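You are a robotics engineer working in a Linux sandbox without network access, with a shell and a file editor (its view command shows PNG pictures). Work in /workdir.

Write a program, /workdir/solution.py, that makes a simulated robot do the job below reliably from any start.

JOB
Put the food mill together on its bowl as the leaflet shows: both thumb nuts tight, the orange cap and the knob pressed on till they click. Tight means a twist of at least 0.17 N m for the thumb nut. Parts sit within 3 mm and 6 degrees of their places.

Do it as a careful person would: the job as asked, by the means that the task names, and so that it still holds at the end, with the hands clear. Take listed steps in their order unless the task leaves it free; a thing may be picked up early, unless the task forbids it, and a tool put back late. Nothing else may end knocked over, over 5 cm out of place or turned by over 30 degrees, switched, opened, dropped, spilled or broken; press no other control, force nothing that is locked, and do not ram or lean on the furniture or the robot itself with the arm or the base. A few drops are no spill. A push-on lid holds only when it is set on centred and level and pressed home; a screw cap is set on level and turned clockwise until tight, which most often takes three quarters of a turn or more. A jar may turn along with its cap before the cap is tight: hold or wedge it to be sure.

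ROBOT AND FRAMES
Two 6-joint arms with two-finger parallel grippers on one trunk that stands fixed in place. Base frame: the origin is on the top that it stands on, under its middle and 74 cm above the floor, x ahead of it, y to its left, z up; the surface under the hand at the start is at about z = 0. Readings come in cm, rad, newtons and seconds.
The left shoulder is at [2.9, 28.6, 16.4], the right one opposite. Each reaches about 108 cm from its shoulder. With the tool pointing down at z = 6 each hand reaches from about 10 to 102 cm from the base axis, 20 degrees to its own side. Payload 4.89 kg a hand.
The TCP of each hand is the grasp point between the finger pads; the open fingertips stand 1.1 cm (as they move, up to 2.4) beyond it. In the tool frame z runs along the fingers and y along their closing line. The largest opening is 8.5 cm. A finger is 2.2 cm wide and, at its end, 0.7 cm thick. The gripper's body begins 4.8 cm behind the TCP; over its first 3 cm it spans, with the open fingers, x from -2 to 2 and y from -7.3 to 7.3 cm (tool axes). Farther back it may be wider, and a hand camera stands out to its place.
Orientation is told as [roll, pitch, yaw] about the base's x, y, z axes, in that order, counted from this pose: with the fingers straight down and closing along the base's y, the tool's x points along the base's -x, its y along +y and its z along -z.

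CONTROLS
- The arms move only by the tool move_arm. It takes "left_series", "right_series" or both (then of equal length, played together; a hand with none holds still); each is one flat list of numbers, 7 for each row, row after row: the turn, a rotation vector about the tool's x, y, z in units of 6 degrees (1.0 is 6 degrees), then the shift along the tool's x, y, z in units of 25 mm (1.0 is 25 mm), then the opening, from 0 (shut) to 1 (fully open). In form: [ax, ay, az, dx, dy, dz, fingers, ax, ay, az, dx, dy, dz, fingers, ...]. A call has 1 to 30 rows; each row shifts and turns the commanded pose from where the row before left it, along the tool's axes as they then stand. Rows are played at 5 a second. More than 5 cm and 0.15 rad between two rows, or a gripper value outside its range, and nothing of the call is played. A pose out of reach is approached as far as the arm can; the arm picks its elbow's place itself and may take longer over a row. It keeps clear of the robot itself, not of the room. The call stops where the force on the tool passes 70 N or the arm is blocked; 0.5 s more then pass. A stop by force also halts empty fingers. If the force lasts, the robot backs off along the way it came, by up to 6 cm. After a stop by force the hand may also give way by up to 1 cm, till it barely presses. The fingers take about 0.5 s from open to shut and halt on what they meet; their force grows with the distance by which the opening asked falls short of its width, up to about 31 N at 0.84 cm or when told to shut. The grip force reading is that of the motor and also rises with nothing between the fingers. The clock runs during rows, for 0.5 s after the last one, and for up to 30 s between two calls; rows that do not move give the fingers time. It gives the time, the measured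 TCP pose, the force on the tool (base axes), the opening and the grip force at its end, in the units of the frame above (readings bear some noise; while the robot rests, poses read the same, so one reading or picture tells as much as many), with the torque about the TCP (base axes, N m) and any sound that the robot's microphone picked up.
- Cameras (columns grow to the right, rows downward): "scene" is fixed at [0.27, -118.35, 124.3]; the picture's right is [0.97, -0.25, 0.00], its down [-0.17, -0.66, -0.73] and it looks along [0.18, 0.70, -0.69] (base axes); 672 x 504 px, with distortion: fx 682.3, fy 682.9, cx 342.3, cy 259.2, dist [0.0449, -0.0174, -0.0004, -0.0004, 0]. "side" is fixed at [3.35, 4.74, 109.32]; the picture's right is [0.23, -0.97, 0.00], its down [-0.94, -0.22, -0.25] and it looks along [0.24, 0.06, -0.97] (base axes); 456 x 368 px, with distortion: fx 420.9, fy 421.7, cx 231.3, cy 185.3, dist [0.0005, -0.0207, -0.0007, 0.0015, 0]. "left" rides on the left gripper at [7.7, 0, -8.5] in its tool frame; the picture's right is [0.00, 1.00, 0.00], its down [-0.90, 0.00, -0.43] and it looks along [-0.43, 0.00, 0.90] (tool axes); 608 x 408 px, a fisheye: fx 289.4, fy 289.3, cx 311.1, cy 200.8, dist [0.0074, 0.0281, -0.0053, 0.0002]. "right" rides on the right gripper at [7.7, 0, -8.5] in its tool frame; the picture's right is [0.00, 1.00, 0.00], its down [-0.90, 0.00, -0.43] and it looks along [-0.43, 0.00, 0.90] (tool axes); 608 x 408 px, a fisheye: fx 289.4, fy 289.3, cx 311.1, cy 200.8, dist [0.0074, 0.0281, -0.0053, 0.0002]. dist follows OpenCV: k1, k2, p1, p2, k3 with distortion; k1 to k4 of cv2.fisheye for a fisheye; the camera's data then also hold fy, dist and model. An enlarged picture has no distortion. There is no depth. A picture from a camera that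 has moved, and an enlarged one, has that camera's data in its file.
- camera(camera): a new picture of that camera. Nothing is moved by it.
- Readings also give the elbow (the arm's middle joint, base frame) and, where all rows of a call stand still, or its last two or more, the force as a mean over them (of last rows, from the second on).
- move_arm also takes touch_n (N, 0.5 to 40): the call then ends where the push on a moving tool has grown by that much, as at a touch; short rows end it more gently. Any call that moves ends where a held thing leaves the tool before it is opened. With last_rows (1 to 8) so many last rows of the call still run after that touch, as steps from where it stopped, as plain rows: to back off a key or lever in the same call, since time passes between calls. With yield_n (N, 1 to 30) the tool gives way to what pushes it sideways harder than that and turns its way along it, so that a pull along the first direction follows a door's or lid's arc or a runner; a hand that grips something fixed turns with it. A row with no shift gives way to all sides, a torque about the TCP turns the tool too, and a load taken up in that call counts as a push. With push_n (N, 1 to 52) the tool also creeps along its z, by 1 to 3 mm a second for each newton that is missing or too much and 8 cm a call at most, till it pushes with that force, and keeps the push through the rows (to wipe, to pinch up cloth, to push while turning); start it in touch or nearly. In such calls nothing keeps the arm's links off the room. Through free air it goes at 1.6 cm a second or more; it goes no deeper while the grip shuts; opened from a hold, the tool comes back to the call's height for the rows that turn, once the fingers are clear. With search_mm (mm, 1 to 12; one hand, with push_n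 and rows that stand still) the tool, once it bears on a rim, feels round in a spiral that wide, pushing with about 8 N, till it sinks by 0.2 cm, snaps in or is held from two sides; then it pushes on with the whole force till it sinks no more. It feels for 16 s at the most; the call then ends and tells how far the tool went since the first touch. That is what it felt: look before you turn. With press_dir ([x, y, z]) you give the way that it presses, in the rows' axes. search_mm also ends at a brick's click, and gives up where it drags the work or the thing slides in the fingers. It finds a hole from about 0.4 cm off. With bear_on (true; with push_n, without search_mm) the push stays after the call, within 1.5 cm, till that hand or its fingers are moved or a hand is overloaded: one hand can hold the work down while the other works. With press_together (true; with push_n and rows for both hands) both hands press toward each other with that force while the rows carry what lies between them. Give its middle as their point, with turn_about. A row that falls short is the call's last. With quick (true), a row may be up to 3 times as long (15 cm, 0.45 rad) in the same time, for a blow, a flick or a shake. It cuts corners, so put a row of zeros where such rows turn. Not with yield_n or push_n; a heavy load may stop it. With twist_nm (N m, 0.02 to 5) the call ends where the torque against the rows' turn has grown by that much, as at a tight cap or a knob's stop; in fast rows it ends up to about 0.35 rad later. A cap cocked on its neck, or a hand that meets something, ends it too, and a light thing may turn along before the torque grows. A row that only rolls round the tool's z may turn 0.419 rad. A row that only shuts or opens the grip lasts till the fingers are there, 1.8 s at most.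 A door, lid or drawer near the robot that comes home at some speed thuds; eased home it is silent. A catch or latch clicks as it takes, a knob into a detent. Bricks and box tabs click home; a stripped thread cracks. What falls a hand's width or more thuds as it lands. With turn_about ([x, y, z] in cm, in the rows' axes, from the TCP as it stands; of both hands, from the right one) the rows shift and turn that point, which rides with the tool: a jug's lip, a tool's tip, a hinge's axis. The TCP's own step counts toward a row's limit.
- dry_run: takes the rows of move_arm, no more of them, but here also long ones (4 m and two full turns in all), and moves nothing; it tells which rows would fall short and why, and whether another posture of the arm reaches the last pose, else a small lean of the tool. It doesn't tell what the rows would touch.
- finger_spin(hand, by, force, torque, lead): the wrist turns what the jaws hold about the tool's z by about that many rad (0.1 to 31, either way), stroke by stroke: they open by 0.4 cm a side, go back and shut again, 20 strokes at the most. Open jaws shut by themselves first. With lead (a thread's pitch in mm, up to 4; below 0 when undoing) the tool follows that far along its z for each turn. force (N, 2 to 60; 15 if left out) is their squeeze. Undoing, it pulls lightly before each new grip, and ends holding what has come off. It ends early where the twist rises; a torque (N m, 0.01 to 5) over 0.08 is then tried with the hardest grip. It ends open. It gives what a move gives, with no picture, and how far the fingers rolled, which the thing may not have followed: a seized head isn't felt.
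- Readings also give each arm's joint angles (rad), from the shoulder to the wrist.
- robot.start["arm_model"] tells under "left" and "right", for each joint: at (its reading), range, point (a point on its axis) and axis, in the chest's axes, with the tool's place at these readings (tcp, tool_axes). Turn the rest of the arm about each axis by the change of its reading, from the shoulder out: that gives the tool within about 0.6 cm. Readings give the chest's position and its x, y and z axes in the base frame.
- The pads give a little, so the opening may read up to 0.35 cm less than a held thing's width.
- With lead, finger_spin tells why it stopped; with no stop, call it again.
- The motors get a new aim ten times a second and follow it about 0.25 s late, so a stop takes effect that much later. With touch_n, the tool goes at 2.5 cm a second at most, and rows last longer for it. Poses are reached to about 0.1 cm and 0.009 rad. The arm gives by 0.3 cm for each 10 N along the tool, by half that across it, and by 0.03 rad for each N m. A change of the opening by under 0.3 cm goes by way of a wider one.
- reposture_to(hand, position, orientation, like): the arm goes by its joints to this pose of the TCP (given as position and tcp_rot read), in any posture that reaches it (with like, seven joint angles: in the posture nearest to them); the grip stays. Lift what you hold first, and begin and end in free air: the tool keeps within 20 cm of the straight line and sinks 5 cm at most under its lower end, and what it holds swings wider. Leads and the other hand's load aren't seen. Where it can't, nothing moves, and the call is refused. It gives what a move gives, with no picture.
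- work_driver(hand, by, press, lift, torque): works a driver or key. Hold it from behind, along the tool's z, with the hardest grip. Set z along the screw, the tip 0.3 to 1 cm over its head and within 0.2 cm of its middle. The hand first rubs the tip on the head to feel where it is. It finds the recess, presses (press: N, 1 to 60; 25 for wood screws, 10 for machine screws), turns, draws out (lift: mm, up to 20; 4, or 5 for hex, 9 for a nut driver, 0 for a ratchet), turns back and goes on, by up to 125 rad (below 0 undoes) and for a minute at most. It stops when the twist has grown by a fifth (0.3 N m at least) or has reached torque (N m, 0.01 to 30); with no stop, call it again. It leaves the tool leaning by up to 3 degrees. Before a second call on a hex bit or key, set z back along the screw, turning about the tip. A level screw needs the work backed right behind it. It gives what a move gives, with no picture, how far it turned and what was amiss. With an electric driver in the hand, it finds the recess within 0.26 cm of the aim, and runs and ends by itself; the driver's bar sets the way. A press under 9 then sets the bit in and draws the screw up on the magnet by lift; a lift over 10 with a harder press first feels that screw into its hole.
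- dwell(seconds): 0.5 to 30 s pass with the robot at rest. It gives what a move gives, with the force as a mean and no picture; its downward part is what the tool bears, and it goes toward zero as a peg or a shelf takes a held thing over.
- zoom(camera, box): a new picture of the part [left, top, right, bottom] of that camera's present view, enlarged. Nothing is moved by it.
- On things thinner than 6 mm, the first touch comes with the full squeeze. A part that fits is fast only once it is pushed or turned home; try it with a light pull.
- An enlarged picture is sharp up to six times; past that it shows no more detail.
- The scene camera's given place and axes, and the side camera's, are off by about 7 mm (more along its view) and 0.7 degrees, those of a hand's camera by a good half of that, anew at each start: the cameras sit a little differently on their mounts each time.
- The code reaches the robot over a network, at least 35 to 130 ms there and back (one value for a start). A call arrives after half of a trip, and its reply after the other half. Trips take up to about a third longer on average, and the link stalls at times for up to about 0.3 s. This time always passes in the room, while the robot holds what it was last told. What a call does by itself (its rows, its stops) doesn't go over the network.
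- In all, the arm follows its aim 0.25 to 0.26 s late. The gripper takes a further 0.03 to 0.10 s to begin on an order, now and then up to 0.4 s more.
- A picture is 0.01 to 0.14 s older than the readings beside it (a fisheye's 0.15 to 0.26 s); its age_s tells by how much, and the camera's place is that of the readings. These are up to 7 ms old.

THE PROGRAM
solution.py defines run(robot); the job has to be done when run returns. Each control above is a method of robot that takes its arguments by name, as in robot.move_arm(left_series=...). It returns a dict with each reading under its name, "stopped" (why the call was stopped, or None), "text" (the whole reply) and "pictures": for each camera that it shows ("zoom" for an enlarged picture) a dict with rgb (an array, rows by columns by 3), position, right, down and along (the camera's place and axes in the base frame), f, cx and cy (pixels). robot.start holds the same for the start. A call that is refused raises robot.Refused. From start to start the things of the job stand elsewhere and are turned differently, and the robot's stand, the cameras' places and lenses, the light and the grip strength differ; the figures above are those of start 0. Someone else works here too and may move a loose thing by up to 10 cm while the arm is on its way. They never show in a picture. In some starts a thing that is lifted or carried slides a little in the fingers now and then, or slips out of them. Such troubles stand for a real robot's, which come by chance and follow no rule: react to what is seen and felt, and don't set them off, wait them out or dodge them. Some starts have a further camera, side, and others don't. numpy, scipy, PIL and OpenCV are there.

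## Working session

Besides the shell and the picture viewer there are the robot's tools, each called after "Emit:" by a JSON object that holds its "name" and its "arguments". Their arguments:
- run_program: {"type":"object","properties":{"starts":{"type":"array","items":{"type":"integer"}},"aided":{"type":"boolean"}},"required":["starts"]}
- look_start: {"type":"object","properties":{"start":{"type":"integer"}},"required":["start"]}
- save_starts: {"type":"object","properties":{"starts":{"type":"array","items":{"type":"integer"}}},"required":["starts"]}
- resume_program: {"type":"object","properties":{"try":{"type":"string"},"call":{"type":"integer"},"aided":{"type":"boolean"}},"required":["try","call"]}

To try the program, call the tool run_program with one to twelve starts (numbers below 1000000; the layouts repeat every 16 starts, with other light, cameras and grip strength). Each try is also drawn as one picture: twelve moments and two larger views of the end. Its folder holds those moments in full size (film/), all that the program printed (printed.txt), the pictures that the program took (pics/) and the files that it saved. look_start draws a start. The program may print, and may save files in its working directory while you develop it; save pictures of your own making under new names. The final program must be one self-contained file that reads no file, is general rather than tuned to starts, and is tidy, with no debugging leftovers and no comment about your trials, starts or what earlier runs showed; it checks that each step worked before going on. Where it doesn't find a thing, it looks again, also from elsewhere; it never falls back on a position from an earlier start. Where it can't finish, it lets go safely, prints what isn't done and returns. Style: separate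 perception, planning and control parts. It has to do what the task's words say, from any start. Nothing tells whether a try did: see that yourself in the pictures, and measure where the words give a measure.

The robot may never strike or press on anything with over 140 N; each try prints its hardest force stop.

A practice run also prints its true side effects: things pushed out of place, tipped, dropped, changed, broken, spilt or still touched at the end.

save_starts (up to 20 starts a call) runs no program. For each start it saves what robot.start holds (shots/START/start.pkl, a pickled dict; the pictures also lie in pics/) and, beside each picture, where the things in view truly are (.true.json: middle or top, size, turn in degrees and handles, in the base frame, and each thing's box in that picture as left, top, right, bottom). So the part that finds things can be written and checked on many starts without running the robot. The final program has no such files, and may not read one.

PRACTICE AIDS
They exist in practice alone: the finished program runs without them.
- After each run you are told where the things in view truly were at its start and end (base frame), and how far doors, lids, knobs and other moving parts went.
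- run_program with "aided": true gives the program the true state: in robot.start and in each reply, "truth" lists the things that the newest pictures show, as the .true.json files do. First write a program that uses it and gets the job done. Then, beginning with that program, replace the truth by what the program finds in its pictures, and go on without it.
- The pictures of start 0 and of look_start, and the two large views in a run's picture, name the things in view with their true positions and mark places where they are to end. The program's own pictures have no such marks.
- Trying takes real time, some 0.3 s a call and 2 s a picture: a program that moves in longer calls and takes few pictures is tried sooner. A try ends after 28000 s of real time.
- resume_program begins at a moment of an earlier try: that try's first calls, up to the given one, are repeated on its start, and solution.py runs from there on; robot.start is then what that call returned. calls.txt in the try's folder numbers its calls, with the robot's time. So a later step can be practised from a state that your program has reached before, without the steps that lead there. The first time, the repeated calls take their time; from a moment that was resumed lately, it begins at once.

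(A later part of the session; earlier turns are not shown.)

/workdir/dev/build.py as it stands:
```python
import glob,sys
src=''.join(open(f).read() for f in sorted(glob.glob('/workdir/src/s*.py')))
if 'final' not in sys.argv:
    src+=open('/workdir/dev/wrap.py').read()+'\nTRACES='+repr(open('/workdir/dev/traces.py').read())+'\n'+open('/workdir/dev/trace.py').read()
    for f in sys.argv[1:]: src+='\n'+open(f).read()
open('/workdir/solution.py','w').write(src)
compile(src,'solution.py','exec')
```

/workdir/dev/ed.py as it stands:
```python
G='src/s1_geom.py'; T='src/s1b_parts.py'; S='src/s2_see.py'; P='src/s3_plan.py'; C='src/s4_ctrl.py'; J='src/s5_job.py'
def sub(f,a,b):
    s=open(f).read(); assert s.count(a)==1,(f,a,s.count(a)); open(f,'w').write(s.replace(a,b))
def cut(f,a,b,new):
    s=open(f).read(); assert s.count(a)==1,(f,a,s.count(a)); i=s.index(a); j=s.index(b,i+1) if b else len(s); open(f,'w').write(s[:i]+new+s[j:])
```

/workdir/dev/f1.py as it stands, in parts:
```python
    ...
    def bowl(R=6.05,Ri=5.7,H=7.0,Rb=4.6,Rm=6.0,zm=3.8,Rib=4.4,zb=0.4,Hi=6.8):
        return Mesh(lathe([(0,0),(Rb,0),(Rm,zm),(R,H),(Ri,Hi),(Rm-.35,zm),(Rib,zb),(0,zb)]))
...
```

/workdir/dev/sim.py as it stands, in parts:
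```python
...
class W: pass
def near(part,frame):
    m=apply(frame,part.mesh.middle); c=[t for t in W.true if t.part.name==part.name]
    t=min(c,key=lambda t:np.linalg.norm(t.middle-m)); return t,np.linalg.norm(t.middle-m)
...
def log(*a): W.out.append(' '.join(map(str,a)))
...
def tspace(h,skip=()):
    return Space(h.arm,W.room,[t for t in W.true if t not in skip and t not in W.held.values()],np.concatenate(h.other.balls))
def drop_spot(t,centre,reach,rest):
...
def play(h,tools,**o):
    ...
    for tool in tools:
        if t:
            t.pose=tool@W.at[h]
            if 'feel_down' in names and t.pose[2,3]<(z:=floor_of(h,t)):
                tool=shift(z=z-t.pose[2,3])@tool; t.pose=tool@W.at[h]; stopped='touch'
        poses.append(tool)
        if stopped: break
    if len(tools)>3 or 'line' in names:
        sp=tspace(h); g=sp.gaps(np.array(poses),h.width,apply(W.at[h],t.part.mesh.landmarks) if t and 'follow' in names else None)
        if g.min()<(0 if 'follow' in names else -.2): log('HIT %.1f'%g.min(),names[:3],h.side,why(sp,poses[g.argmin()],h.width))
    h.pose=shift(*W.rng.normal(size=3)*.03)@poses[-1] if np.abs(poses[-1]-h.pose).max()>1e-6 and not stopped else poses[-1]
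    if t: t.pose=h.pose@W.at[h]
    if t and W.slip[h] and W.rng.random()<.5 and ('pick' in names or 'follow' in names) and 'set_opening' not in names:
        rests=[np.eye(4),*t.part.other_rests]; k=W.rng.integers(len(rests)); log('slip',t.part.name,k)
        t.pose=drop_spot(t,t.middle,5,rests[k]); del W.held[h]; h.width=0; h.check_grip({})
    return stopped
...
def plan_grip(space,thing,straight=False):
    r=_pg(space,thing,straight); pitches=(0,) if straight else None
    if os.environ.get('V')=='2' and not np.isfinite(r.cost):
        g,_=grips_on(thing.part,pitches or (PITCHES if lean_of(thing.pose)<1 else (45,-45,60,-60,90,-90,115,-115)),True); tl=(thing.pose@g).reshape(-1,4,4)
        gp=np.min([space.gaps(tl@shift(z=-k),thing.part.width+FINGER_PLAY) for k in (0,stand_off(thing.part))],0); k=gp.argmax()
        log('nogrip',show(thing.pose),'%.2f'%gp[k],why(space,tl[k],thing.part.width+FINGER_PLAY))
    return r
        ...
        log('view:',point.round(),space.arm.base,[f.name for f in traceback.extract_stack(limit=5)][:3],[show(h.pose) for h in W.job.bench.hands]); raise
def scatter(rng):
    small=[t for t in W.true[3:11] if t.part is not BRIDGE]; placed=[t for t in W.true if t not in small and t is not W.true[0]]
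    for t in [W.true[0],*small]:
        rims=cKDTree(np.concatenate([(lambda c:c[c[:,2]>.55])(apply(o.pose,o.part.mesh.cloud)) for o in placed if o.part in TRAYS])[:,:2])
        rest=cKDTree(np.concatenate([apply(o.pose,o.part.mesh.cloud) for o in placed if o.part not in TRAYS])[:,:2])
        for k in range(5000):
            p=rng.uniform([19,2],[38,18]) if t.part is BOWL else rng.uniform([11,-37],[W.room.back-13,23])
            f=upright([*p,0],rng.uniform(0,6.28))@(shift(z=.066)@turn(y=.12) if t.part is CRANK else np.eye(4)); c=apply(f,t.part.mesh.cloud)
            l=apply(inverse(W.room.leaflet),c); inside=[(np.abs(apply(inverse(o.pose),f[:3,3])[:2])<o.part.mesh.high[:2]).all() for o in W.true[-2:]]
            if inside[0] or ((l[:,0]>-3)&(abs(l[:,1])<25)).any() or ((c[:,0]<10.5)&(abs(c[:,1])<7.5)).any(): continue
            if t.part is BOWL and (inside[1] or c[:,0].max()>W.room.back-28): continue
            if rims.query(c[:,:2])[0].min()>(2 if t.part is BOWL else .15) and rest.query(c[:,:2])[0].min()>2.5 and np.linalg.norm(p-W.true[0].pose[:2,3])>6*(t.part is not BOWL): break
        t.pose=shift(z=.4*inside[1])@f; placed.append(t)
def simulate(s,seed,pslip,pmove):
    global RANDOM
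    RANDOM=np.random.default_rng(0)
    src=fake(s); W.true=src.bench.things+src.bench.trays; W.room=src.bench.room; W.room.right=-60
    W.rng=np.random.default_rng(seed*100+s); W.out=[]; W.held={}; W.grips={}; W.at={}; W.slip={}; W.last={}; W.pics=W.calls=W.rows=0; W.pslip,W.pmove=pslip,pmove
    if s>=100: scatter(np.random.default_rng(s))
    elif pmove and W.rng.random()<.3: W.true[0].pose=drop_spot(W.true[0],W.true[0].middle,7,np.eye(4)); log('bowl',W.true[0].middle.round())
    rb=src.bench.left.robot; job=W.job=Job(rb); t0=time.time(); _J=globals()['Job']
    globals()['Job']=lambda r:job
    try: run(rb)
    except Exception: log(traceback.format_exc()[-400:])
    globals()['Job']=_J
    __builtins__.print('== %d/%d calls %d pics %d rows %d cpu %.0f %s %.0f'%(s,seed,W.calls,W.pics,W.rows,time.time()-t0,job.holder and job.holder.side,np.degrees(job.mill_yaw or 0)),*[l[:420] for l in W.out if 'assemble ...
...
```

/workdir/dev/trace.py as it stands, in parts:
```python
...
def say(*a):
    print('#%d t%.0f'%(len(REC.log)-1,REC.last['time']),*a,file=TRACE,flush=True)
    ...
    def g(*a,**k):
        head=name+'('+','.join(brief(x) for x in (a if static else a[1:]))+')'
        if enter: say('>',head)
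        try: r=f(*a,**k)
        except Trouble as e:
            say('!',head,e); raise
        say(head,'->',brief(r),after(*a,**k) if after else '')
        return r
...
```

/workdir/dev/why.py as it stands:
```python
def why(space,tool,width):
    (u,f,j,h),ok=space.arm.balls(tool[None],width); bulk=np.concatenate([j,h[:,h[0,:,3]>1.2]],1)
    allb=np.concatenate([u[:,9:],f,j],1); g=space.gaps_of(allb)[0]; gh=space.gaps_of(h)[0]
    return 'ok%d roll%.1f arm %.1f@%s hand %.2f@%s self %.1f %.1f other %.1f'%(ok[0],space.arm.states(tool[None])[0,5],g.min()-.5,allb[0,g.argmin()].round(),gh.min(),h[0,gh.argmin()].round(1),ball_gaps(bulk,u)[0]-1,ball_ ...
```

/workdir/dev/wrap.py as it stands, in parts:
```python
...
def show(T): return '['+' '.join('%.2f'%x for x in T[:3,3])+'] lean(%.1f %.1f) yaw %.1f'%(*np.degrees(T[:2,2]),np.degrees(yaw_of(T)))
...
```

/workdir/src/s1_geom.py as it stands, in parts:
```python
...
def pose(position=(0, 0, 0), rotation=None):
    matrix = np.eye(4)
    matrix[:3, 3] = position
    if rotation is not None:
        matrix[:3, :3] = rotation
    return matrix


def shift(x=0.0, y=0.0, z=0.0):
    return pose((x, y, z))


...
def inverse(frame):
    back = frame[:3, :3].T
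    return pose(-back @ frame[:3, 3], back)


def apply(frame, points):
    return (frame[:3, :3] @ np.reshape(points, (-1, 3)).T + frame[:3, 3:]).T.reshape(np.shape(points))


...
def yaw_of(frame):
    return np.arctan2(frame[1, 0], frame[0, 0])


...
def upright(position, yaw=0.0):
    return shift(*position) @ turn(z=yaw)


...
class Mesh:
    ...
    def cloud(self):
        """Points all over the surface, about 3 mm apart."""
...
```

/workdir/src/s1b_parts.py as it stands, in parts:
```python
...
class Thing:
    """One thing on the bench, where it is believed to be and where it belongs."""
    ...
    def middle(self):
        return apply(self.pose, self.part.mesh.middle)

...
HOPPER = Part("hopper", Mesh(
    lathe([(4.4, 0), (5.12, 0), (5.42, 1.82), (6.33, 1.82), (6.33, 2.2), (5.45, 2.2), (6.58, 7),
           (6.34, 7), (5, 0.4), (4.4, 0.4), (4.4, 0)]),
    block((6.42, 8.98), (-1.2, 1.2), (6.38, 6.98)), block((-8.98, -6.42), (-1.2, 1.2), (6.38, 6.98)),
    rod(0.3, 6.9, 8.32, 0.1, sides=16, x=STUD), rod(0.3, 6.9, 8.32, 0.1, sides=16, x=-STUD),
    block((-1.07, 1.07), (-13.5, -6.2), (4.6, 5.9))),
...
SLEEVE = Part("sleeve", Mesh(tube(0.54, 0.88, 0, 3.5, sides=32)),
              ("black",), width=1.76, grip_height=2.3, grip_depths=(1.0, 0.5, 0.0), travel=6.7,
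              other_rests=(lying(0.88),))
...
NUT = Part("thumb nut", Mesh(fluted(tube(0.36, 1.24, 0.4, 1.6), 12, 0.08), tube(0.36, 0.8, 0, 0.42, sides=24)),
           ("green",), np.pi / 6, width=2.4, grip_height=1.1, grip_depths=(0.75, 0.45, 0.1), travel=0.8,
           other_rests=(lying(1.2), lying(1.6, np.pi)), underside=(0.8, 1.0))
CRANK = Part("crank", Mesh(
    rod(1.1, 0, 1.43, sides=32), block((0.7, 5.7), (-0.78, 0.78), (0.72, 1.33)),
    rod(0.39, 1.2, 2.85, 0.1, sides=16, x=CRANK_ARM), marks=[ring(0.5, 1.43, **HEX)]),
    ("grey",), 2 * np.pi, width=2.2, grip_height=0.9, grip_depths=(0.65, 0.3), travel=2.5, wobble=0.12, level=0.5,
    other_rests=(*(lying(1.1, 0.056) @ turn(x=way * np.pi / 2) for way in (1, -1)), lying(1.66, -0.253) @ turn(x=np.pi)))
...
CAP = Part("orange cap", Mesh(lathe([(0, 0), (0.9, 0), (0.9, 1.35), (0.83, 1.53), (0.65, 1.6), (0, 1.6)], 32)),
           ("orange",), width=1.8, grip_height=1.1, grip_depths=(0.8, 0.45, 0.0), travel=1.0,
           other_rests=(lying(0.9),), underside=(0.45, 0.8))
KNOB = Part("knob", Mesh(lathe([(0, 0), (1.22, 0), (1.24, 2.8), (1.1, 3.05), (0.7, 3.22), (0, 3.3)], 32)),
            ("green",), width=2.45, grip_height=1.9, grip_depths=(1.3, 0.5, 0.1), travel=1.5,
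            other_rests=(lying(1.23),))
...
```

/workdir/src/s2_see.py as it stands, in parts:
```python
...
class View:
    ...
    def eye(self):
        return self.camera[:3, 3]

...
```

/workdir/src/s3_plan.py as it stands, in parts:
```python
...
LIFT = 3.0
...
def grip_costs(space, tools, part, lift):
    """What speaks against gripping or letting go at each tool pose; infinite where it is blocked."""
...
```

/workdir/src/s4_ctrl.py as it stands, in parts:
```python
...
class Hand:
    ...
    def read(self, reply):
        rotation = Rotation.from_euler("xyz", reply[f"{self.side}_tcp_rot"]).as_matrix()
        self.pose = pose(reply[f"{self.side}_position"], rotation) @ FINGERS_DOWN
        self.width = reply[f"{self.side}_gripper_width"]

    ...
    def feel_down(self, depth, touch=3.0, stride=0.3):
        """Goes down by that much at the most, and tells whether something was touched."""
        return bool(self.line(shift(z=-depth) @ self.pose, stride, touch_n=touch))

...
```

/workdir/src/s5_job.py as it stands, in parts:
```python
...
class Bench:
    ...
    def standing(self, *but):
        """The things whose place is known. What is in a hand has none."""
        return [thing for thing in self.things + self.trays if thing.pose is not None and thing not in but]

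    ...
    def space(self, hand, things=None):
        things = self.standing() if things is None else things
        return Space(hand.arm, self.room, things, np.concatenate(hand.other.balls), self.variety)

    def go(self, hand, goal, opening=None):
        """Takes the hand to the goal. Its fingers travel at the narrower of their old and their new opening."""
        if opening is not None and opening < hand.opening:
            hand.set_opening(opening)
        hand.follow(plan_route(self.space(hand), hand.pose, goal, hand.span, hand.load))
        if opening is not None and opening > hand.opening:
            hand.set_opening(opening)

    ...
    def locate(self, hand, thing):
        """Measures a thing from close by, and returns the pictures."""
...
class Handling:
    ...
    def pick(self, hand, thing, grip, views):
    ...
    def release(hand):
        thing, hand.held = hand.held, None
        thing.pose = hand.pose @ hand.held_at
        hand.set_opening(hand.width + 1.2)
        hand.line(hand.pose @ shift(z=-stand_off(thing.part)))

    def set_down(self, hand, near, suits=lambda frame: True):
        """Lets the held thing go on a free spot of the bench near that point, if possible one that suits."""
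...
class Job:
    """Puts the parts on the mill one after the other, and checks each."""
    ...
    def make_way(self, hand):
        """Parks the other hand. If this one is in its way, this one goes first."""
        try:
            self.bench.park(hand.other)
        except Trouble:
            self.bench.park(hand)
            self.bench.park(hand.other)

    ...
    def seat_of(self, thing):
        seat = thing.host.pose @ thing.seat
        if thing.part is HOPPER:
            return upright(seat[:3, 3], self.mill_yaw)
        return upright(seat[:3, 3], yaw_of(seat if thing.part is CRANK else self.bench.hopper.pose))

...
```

```bash
cd /workdir; python3 - <<'E'
exec(open('dev/ed.py').read())
f='dev/sim.py'
sub(f,'''    h.pose=shift(*W.rng.normal(size=3)*.03)@poses[-1] if''','''    if h in W.grips and 'slide_mill' in names:
        m=poses[-1]@inverse(h.pose); mill=[x for x in W.true if x is W.true[0] or x.raised]
        for x in mill: x.pose=m@x.pose
        log('slide',W.true[0].middle.round(1),'%.0f'%np.degrees(yaw_of(W.true[1].pose)))
    h.pose=shift(*W.rng.normal(size=3)*.03)@poses[-1] if''')
sub(f,'''sp=tspace(h); g=''','''sp=tspace(h,[x for x in W.true if x is W.true[0] or x.raised] if 'slide_mill' in names else ()); g=''')
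sub(f,'''def scatter(rng):''','''_put=Job.put_on
def put_on(j,th):
    if os.environ.get('PLANT') and th.part in (SLEEVE,NUT,CRANK,CAP,KNOB) and th not in W.planted and W.rng.random()<.6:
        W.planted.append(th); t=near(th.part,th.pose)[0]; rests=[np.eye(4),*t.part.other_rests]; k=W.rng.integers(len(rests))
        a=W.rng.uniform(0,6.28); t.pose=drop_spot(t,W.true[0].middle+8*np.array([np.cos(a),np.sin(a),0]),1,rests[k]); th.pose=t.pose.copy()
        log('plant',t.part.name,k,(t.middle-W.true[0].middle)[:2].round(1))
    W.planted.append(th)
    return _put(j,th)
Job.put_on=put_on
def scatter(rng):''')
sub(f,'W.out=[]; W.held={}','W.out=[]; W.planted=[]; W.held={}')
E
export OMP_NUM_THREADS=1 PLANT=1 NL=30; (timeout 570 python3 dev/sim.py 1 0 0 32 33 34 > /tmp/a.txt 2>&1 & timeout 570 python3 dev/sim.py 1 0 0 36 40 41 > /tmp/b.txt 2>&1; wait); cat /tmp/a.txt /tmp/b.txt | cut -c1-200
```

```text
== 32/1 calls 526 pics 145 rows 2045 cpu 84 left 170
  slow route 16
  plant sleeve 0 [7.5 3.4]
  slow route 9
  
== 33/1 calls 735 pics 181 rows 3336 cpu 157 left 160
  plant sleeve 0 [ 6.8 -5.9]
  slow route 6
  plant thumb nut 2 [-4.2  7.7]
  slide [22.8  7.1  3.5] 160
  slide [24.8  7.1  3.5] 160
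  slow route 5
  slow route 9
  slide [24.8  7.1  3.5] 160
  slide [22.7  7.1  3.5] 160
  plant crank 2 [-3.5  8. ]
  slide [22.7  7.1  3.5] 160
  slide [25.8 -0.3  3.5] 160
  slide [25.8 -0.3  3.5] 160
  slide [22.7  7.2  3.5] 160
  HIT -0.3 ['set_down', 'feel_down', 'line'] left ok1 roll-0.2 arm 2.5@[13. 29. 30.  5.] hand -0.33@[32.2 33.8  0.4  0.4] self 15.2 12.8 other 43.1
  plant orange cap 1 [4.9 7.2]
  plant knob 0 [-1.4  8.4]
  slide [22.7  7.2  3.5] 160
  slide [22.7 -0.8  3.5] 160
  slide [22.7 -0.8  3.5] 160
  slide [22.8  7.2  3.5] 160
  
== 34/1 calls 855 pics 214 rows 3396 cpu 277 right -10
  plant sleeve 0 [-1.4 -8.1]
  slide [30.5 14.9  3.5] -10
  slide [29.8 16.7  3.5] -10
  slide [29.8 16.7  3.5] -10
  slide [30.4 14.9  3.5] -10
  slow route 5
  slow route 12
  plant crank 2 [3.4 9.2]
  P: crank: it cannot be gripped
  HIT -0.3 ['set_down', 'feel_down', 'line'] left ok1 roll-0.3 arm 2.5@[16. 32. 30.  5.] hand -0.31@[33.4 38.2  0.4  0.4] self 14.2 14.3 other 47.1
  plant orange cap 1 [ 8.1 -0.8]
  slide [30.4 14.9  3.5] -10
  slide [22.7 22.7  3.5] -10
  slide [22.7 22.7  3.5] -10
  slide [30.4 15.   3.5] -10
  plant knob 1 [-8. -2.]
  slide [30.4 15.   3.5] -10
  slide [33.9 18.6  3.5] 19
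  slide [33.9 18.6  3.5] 19
  slide [30.4 15.1  3.5] -10
  
== 36/1 calls 627 pics 162 rows 2654 cpu 128 right 0
  slow route 6
  slow route 9
  plant sleeve 1 [-5.7 -8.3]
  slide [22.7 10.1  3.5] 0
  slide [26.2 13.6  3.5] 29
  slide [26.2 13.6  3.5] 29
  slide [22.7 10.1  3.5] 0
  plant thumb nut 1 [ 5.  -7.8]
  plant thumb nut 1 [6.2 6.6]
  plant orange cap 1 [ 8.7 -0.6]
  slow route 4
  
== 40/1 calls 606 pics 159 rows 2598 cpu 102 right 0
  plant sleeve 1 [-7.9  5.8]
  slide [28.7 13.7  3.5] -0
  slide [30.6 13.7  3.5] -29
  slide [30.6 13.7  3.5] -29
  slide [28.7 13.6  3.5] -0
  plant crank 0 [ 8.1 -6.9]
  slow route 5
  plant knob 0 [2.  8.4]
  slow route 7
  
== 41/1 calls 762 pics 198 rows 3257 cpu 161 right 20
  HIT -0.2 ['set_down', 'feel_down', 'line'] right ok1 roll-0.1 arm 2.5@[  0. -29.  31.   5.] hand -0.23@[ 27.3 -19.    0.5   0.4] self 12.6 9.9 other 32.8
  plant orange cap 1 [-7.7  2.8]
  slide [26.2  9.6  3.5] 20
  slide [29.3  2.2  3.5] 20
  slide [29.3  2.2  3.5] 20
  slide [26.2  9.6  3.5] 20
  P: orange cap: it cannot be gripped
  plant knob 0 [ 8.6 -0.7]
  slow route 7
  slow route 19
  
```

```bash
cd /workdir; cat > dev/plant.py <<'E'

# ---- practice harness: puts parts where the mill will hem them in ----
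_prepare=Job.prepare_bowl
def _plant(j):
    if j.__dict__.get('planted'): return
    _prepare(j); j.planted=True; b=j.bench; r=np.random.default_rng(int(abs(b.bowl.middle[0])*1000))
    placed=Thing(HOPPER,pose=j.seat_of(b.hopper)); small=[b.things[k] for k in r.permutation([4,6,7,8,9,10])[:3]]
    for th in small:
        costs=j.grip_costs(th); hand=min(costs,key=costs.get); j.make_way(hand); views=b.locate(hand,th)
        tr=plan_grip(b.space(hand),th)
        if not np.isfinite(tr.cost): continue
        j.handling.pick(hand,th,tr.grip,views); grip=inverse(hand.held_at); space=b.space(hand); goal=None
        for k in range(400):
            a=r.uniform(0,6.28); p=b.bowl.pose[:3,3]+r.uniform(7.5,11)*np.array([np.cos(a),np.sin(a),0]); g=upright(p,r.uniform(0,6.28))
            if space.tree.query(apply(g,th.part.mesh.cloud[::4]))[0].min()<.9 or not np.isfinite(grip_costs(space,(g@grip)[None],th.part,LIFT)[0]): continue
            goal=g
            if not np.isfinite(min(j.grip_costs(replace(th,pose=g),[*b.standing(b.hopper),placed]).values())): break
        if goal is None: j.handling.set_down(hand,hand.pose[:3,3]); continue
        b.go(hand,shift(z=LIFT)@goal@grip); hand.feel_down(LIFT+.3); j.handling.release(hand); say('PLANT',th.part.name,k,show(th.pose))
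Job.prepare_bowl=_plant
E
python3 dev/build.py dev/plant.py; export OMP_NUM_THREADS=1 PLANT=1 NL=40 V=2; timeout 400 python3 dev/sim.py 1 0 0 41 | cut -c1-260
```

```text
== 41/1 calls 762 pics 198 rows 3257 cpu 176 right 20
  nogrip [23.164 24.971 0.444] lean(0.0 0.0) yaw -90.0 -1.71 ok1 roll1.3 arm -0.1@[32. 20. 12.  5.] hand -1.71@[30.1 20.9 10.2  4.6] self 25.5 17.2 other 1.6
  nogrip [23.164 24.971 0.444] lean(0.0 0.0) yaw -90.0 -1.62 ok1 roll-2.1 arm 1.1@[  7. -11.  49.   6.] hand 0.30@[26.1 25.  13.2  4.6] self 25.3 13.6 other -1.6
  nogrip [23.164 24.971 0.444] lean(0.0 0.0) yaw -90.0 -0.38 ok1 roll-1.7 arm 1.2@[29. 21. 15.  5.] hand 0.16@[22.6 23.2  1.3  0.4] self 25.5 14.7 other 1.4
  nogrip [23.164 24.971 0.444] lean(0.0 0.0) yaw -90.0 -0.39 ok1 roll-1.7 arm 1.2@[29. 21. 15.  5.] hand 0.16@[22.6 23.2  1.3  0.4] self 25.5 14.7 other 1.4
  nogrip [23.164 24.971 0.444] lean(0.0 0.0) yaw -90.0 -0.39 ok1 roll-1.7 arm 1.2@[29. 21. 15.  5.] hand 0.16@[22.6 23.2  1.3  0.4] self 25.5 14.7 other 1.4
  rests thumb nut [0.017 -0.017 2.702] lean(0.0 -0.0) yaw 135.0 [33.712 -18.274 0.390] lean(0.0 0.0) yaw 24.0 0.5407295929160981 [30. -4.  2.]
  rests crank [-0.462 0.000 2.529] lean(14.8 -0.0) yaw -0.0 [30.552 -35.049 0.078] lean(-6.9 -0.9) yaw -173.0 0.1943552872550981 [ 27. -13.   2.]
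  HIT -0.2 ['set_down', 'feel_down', 'line'] right ok1 roll-0.1 arm 2.5@[  0. -29.  31.   5.] hand -0.23@[ 27.3 -19.    0.5   0.4] self 12.6 9.9 other 32.8
  plant orange cap 1 [-7.7  2.8]
  nogrip [19.262 12.204 0.900] lean(-55.4 14.7) yaw 165.1 -0.34 ok1 roll2.3 arm 1.5@[ 7. 13. 12.  5.] hand -0.23@[9.8 8.2 6.5 2.6] self 3.5 3.5 other 25.2
  nogrip [19.262 12.204 0.900] lean(-55.4 14.7) yaw 165.1 -1.44 ok1 roll-1.8 arm -0.7@[15.  2. 12.  5.] hand -1.44@[24.1  1.7  9.8  3.4] self 13.7 12.3 other 9.3
  nogrip [19.262 12.204 0.900] lean(-55.4 14.7) yaw 165.1 -0.34 ok1 roll2.3 arm 1.5@[ 7. 13. 12.  5.] hand -0.23@[9.8 8.2 6.5 2.6] self 3.5 3.5 other 25.2
  nogrip [19.262 12.204 0.900] lean(-55.4 14.7) yaw 165.1 -1.02 ok1 roll-1.8 arm 0.2@[15.  2. 12.  5.] hand -0.97@[17.2  8.8 11.2  2.6] self 13.7 12.3 other 9.3
  nogrip [19.262 12.204 0.900] lean(-55.4 14.7) yaw 165.1 -0.34 ok1 roll2.3 arm 1.5@[ 7. 13. 12.  5.] hand -0.23@[9.8 8.2 6.5 2.6] self 3.5 3.5 other 25.2
  nogrip [19.262 12.204 0.900] lean(-55.4 14.7) yaw 165.1 -1.19 ok1 roll-1.8 arm -0.1@[ 10. -10.  14.   5.] hand -1.19@[17.9 11.2 -0.8  0.4] self 14.3 12.3 other 9.1
  nogrip [19.262 12.204 0.900] lean(-55.4 14.7) yaw 165.1 -0.34 ok1 roll2.3 arm 1.5@[ 7. 13. 12.  5.] hand -0.23@[9.8 8.2 6.5 2.6] self 3.5 3.5 other 25.2
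  nogrip [19.262 12.204 0.900] lean(-55.4 14.7) yaw 165.1 -1.48 ok1 roll-1.8 arm -0.1@[ 10. -10.  14.   5.] hand -1.48@[17.4  9.4 10.6  2.6] self 14.3 12.3 other 9.1
  nogrip [19.262 12.204 0.900] lean(-55.4 14.7) yaw 165.1 -0.34 ok1 roll2.3 arm 1.5@[ 7. 13. 12.  5.] hand -0.23@[9.8 8.2 6.5 2.6] self 3.5 3.5 other 25.2
  nogrip [19.262 12.204 0.900] lean(-55.4 14.7) yaw 165.1 -1.61 ok1 roll-1.8 arm -1.1@[  9. -15.   4.   5.] hand -1.52@[16.5  4.   0.2  1.7] self 8.9 12.5 other 11.6
  nogrip [19.262 12.204 0.900] lean(-55.4 14.7) yaw 165.1 -0.34 ok1 roll2.3 arm 1.5@[ 7. 13. 12.  5.] hand -0.23@[9.8 8.2 6.5 2.6] self 3.5 3.5 other 25.2
  nogrip [19.262 12.204 0.900] lean(-55.4 14.7) yaw 165.1 -1.61 ok1 roll-1.8 arm -1.1@[  9. -15.   4.   5.] hand -1.52@[16.5  4.   0.2  1.7] self 8.9 12.5 other 11.6
  nogrip [19.262 12.204 0.900] lean(-55.4 14.7) yaw 165.1 -0.34 ok1 roll2.3 arm 1.5@[ 7. 13. 12.  5.] hand -0.23@[9.8 8.2 6.5 2.6] self 3.5 3.5 other 25.2
  nogrip [19.262 12.204 0.900] lean(-55.4 14.7) yaw 165.1 -1.59 ok1 roll1.4 arm 0.0@[18. 12. 16.  5.] hand -1.59@[18.2 12.5 13.3  4.6] self 23.8 11.3 other 2.3
  nogrip [19.262 12.204 0.900] lean(-55.4 14.7) yaw 165.1 -0.34 ok1 roll2.3 arm 1.5@[ 7. 13. 12.  5.] hand -0.23@[9.8 8.2 6.5 2.6] self 3.5 3.5 other 25.2
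  nogrip [19.262 12.204 0.900] lean(-55.4 14.7) yaw 165.1 -1.21 ok1 roll-1.8 arm 0.2@[20. 16. 16.  5.] hand -1.21@[19.6 15.4 12.9  4.6] self 25.3 9.4 other 0.9
  nogrip [19.262 12.204 0.900] lean(-55.4 14.7) yaw 165.1 -0.34 ok1 roll2.3 arm 1.5@[ 7. 13. 12.  5.] hand -0.23@[9.8 8.2 6.5 2.6] self 3.5 3.5 other 25.2
  nogrip [19.262 12.204 0.900] lean(-55.4 14.7) yaw 165.1 -0.62 ok1 roll-1.8 arm 0.8@[ 11. -11.  14.   5.] hand -0.62@[19.  10.3 -0.2  0.4] self 13.7 12.5 other 9.6
  nogrip [19.262 12.204 0.900] lean(-55.4 14.7) yaw 165.1 -0.34 ok1 roll2.3 arm 1.5@[ 7. 13. 12.  5.] hand -0.23@[9.8 8.2 6.5 2.6] self 3.5 3.5 other 25.2
  nogrip [19.262 12.204 0.900] lean(-55.4 14.7) yaw 165.1 -0.62 ok1 roll-1.8 arm 0.8@[ 11. -11.  14.   5.] hand -0.62@[19.  10.3 -0.2  0.4] self 13.7 12.5 other 9.6
  nogrip [19.262 12.204 0.900] lean(-55.4 14.7) yaw 165.1 -0.34 ok1 roll2.3 arm 1.5@[ 7. 13. 12.  5.] hand -0.23@[9.8 8.2 6.5 2.6] self 3.5 3.5 other 25.2
  nogrip [19.262 12.204 0.900] lean(-55.4 14.7) yaw 165.1 -0.60 ok1 roll1.3 arm 0.7@[16.  5. 14.  5.] hand -0.60@[18.  11.7 11.5  2.6] self 16.3 12.6 other 7.2
  nogrip [19.262 12.204 0.900] lean(-55.4 14.7) yaw 165.1 -0.28 ok1 roll-0.2 arm 2.2@[19. 16. 16.  5.] hand -0.28@[23.6 14.4 12.9  3.2] self 2.6 13.7 other 28.6
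  nogrip [19.262 12.204 0.900] lean(-55.4 14.7) yaw 165.1 -0.89 ok1 roll-1.8 arm 1.0@[10. -7. 45.  6.] hand -0.89@[19.5 13.8 -0.5  0.4] self 25.3 12.2 other 1.5
  nogrip [19.262 12.204 0.900] lean(-55.4 14.7) yaw 165.1 -0.00 ok1 roll-0.2 arm 2.5@[-3. 31. 30.  5.] hand -0.00@[23.6 14.4 12.9  3.2] self 2.6 13.7 other 28.6
  nogrip [19.262 12.204 0.900] lean(-55.4 14.7) yaw 165.1 -0.89 ok1 roll-1.8 arm 1.0@[10. -7. 45.  6.] hand -0.89@[19.5 13.8 -0.5  0.4] self 25.3 12.2 other 1.5
  nogrip [19.262 12.204 0.900] lean(-55.4 14.7) yaw 165.1 -0.14 ok1 roll-0.2 arm 2.5@[-3. 31. 30.  5.] hand -0.14@[23.6 14.4 12.9  3.2] self 2.6 13.7 other 28.6
  nogrip [19.262 12.204 0.900] lean(-55.4 14.7) yaw 165.1 -0.89 ok1 roll-1.8 arm 1.6@[19. 12. 16.  5.] hand -0.89@[26.9 10.2 13.5  3.4] self 23.8 10.1 other 3.6
  nogrip [19.262 12.204 0.900] lean(-55.4 14.7) yaw 165.1 -0.34 ok1 roll2.3 arm 1.5@[ 7. 13. 12.  5.] hand -0.23@[9.8 8.2 6.5 2.6] self 3.5 3.5 other 25.2
  nogrip [19.262 12.204 0.900] lean(-55.4 14.7) yaw 165.1 -1.04 ok1 roll-1.8 arm 0.6@[ 10. -11.  14.   5.] hand -1.04@[24.1  1.7  9.8  3.4] self 13.7 12.3 other 9.3
  nogrip [19.262 12.204 0.900] lean(-55.4 14.7) yaw 165.1 -0.10 ok1 roll2.3 arm 2.5@[-5. 33. 30.  5.] hand -0.10@[19.  10.1  0.3  0.4] self 17.1 8.4 other 15.2
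  P: The mill is assembled.
```

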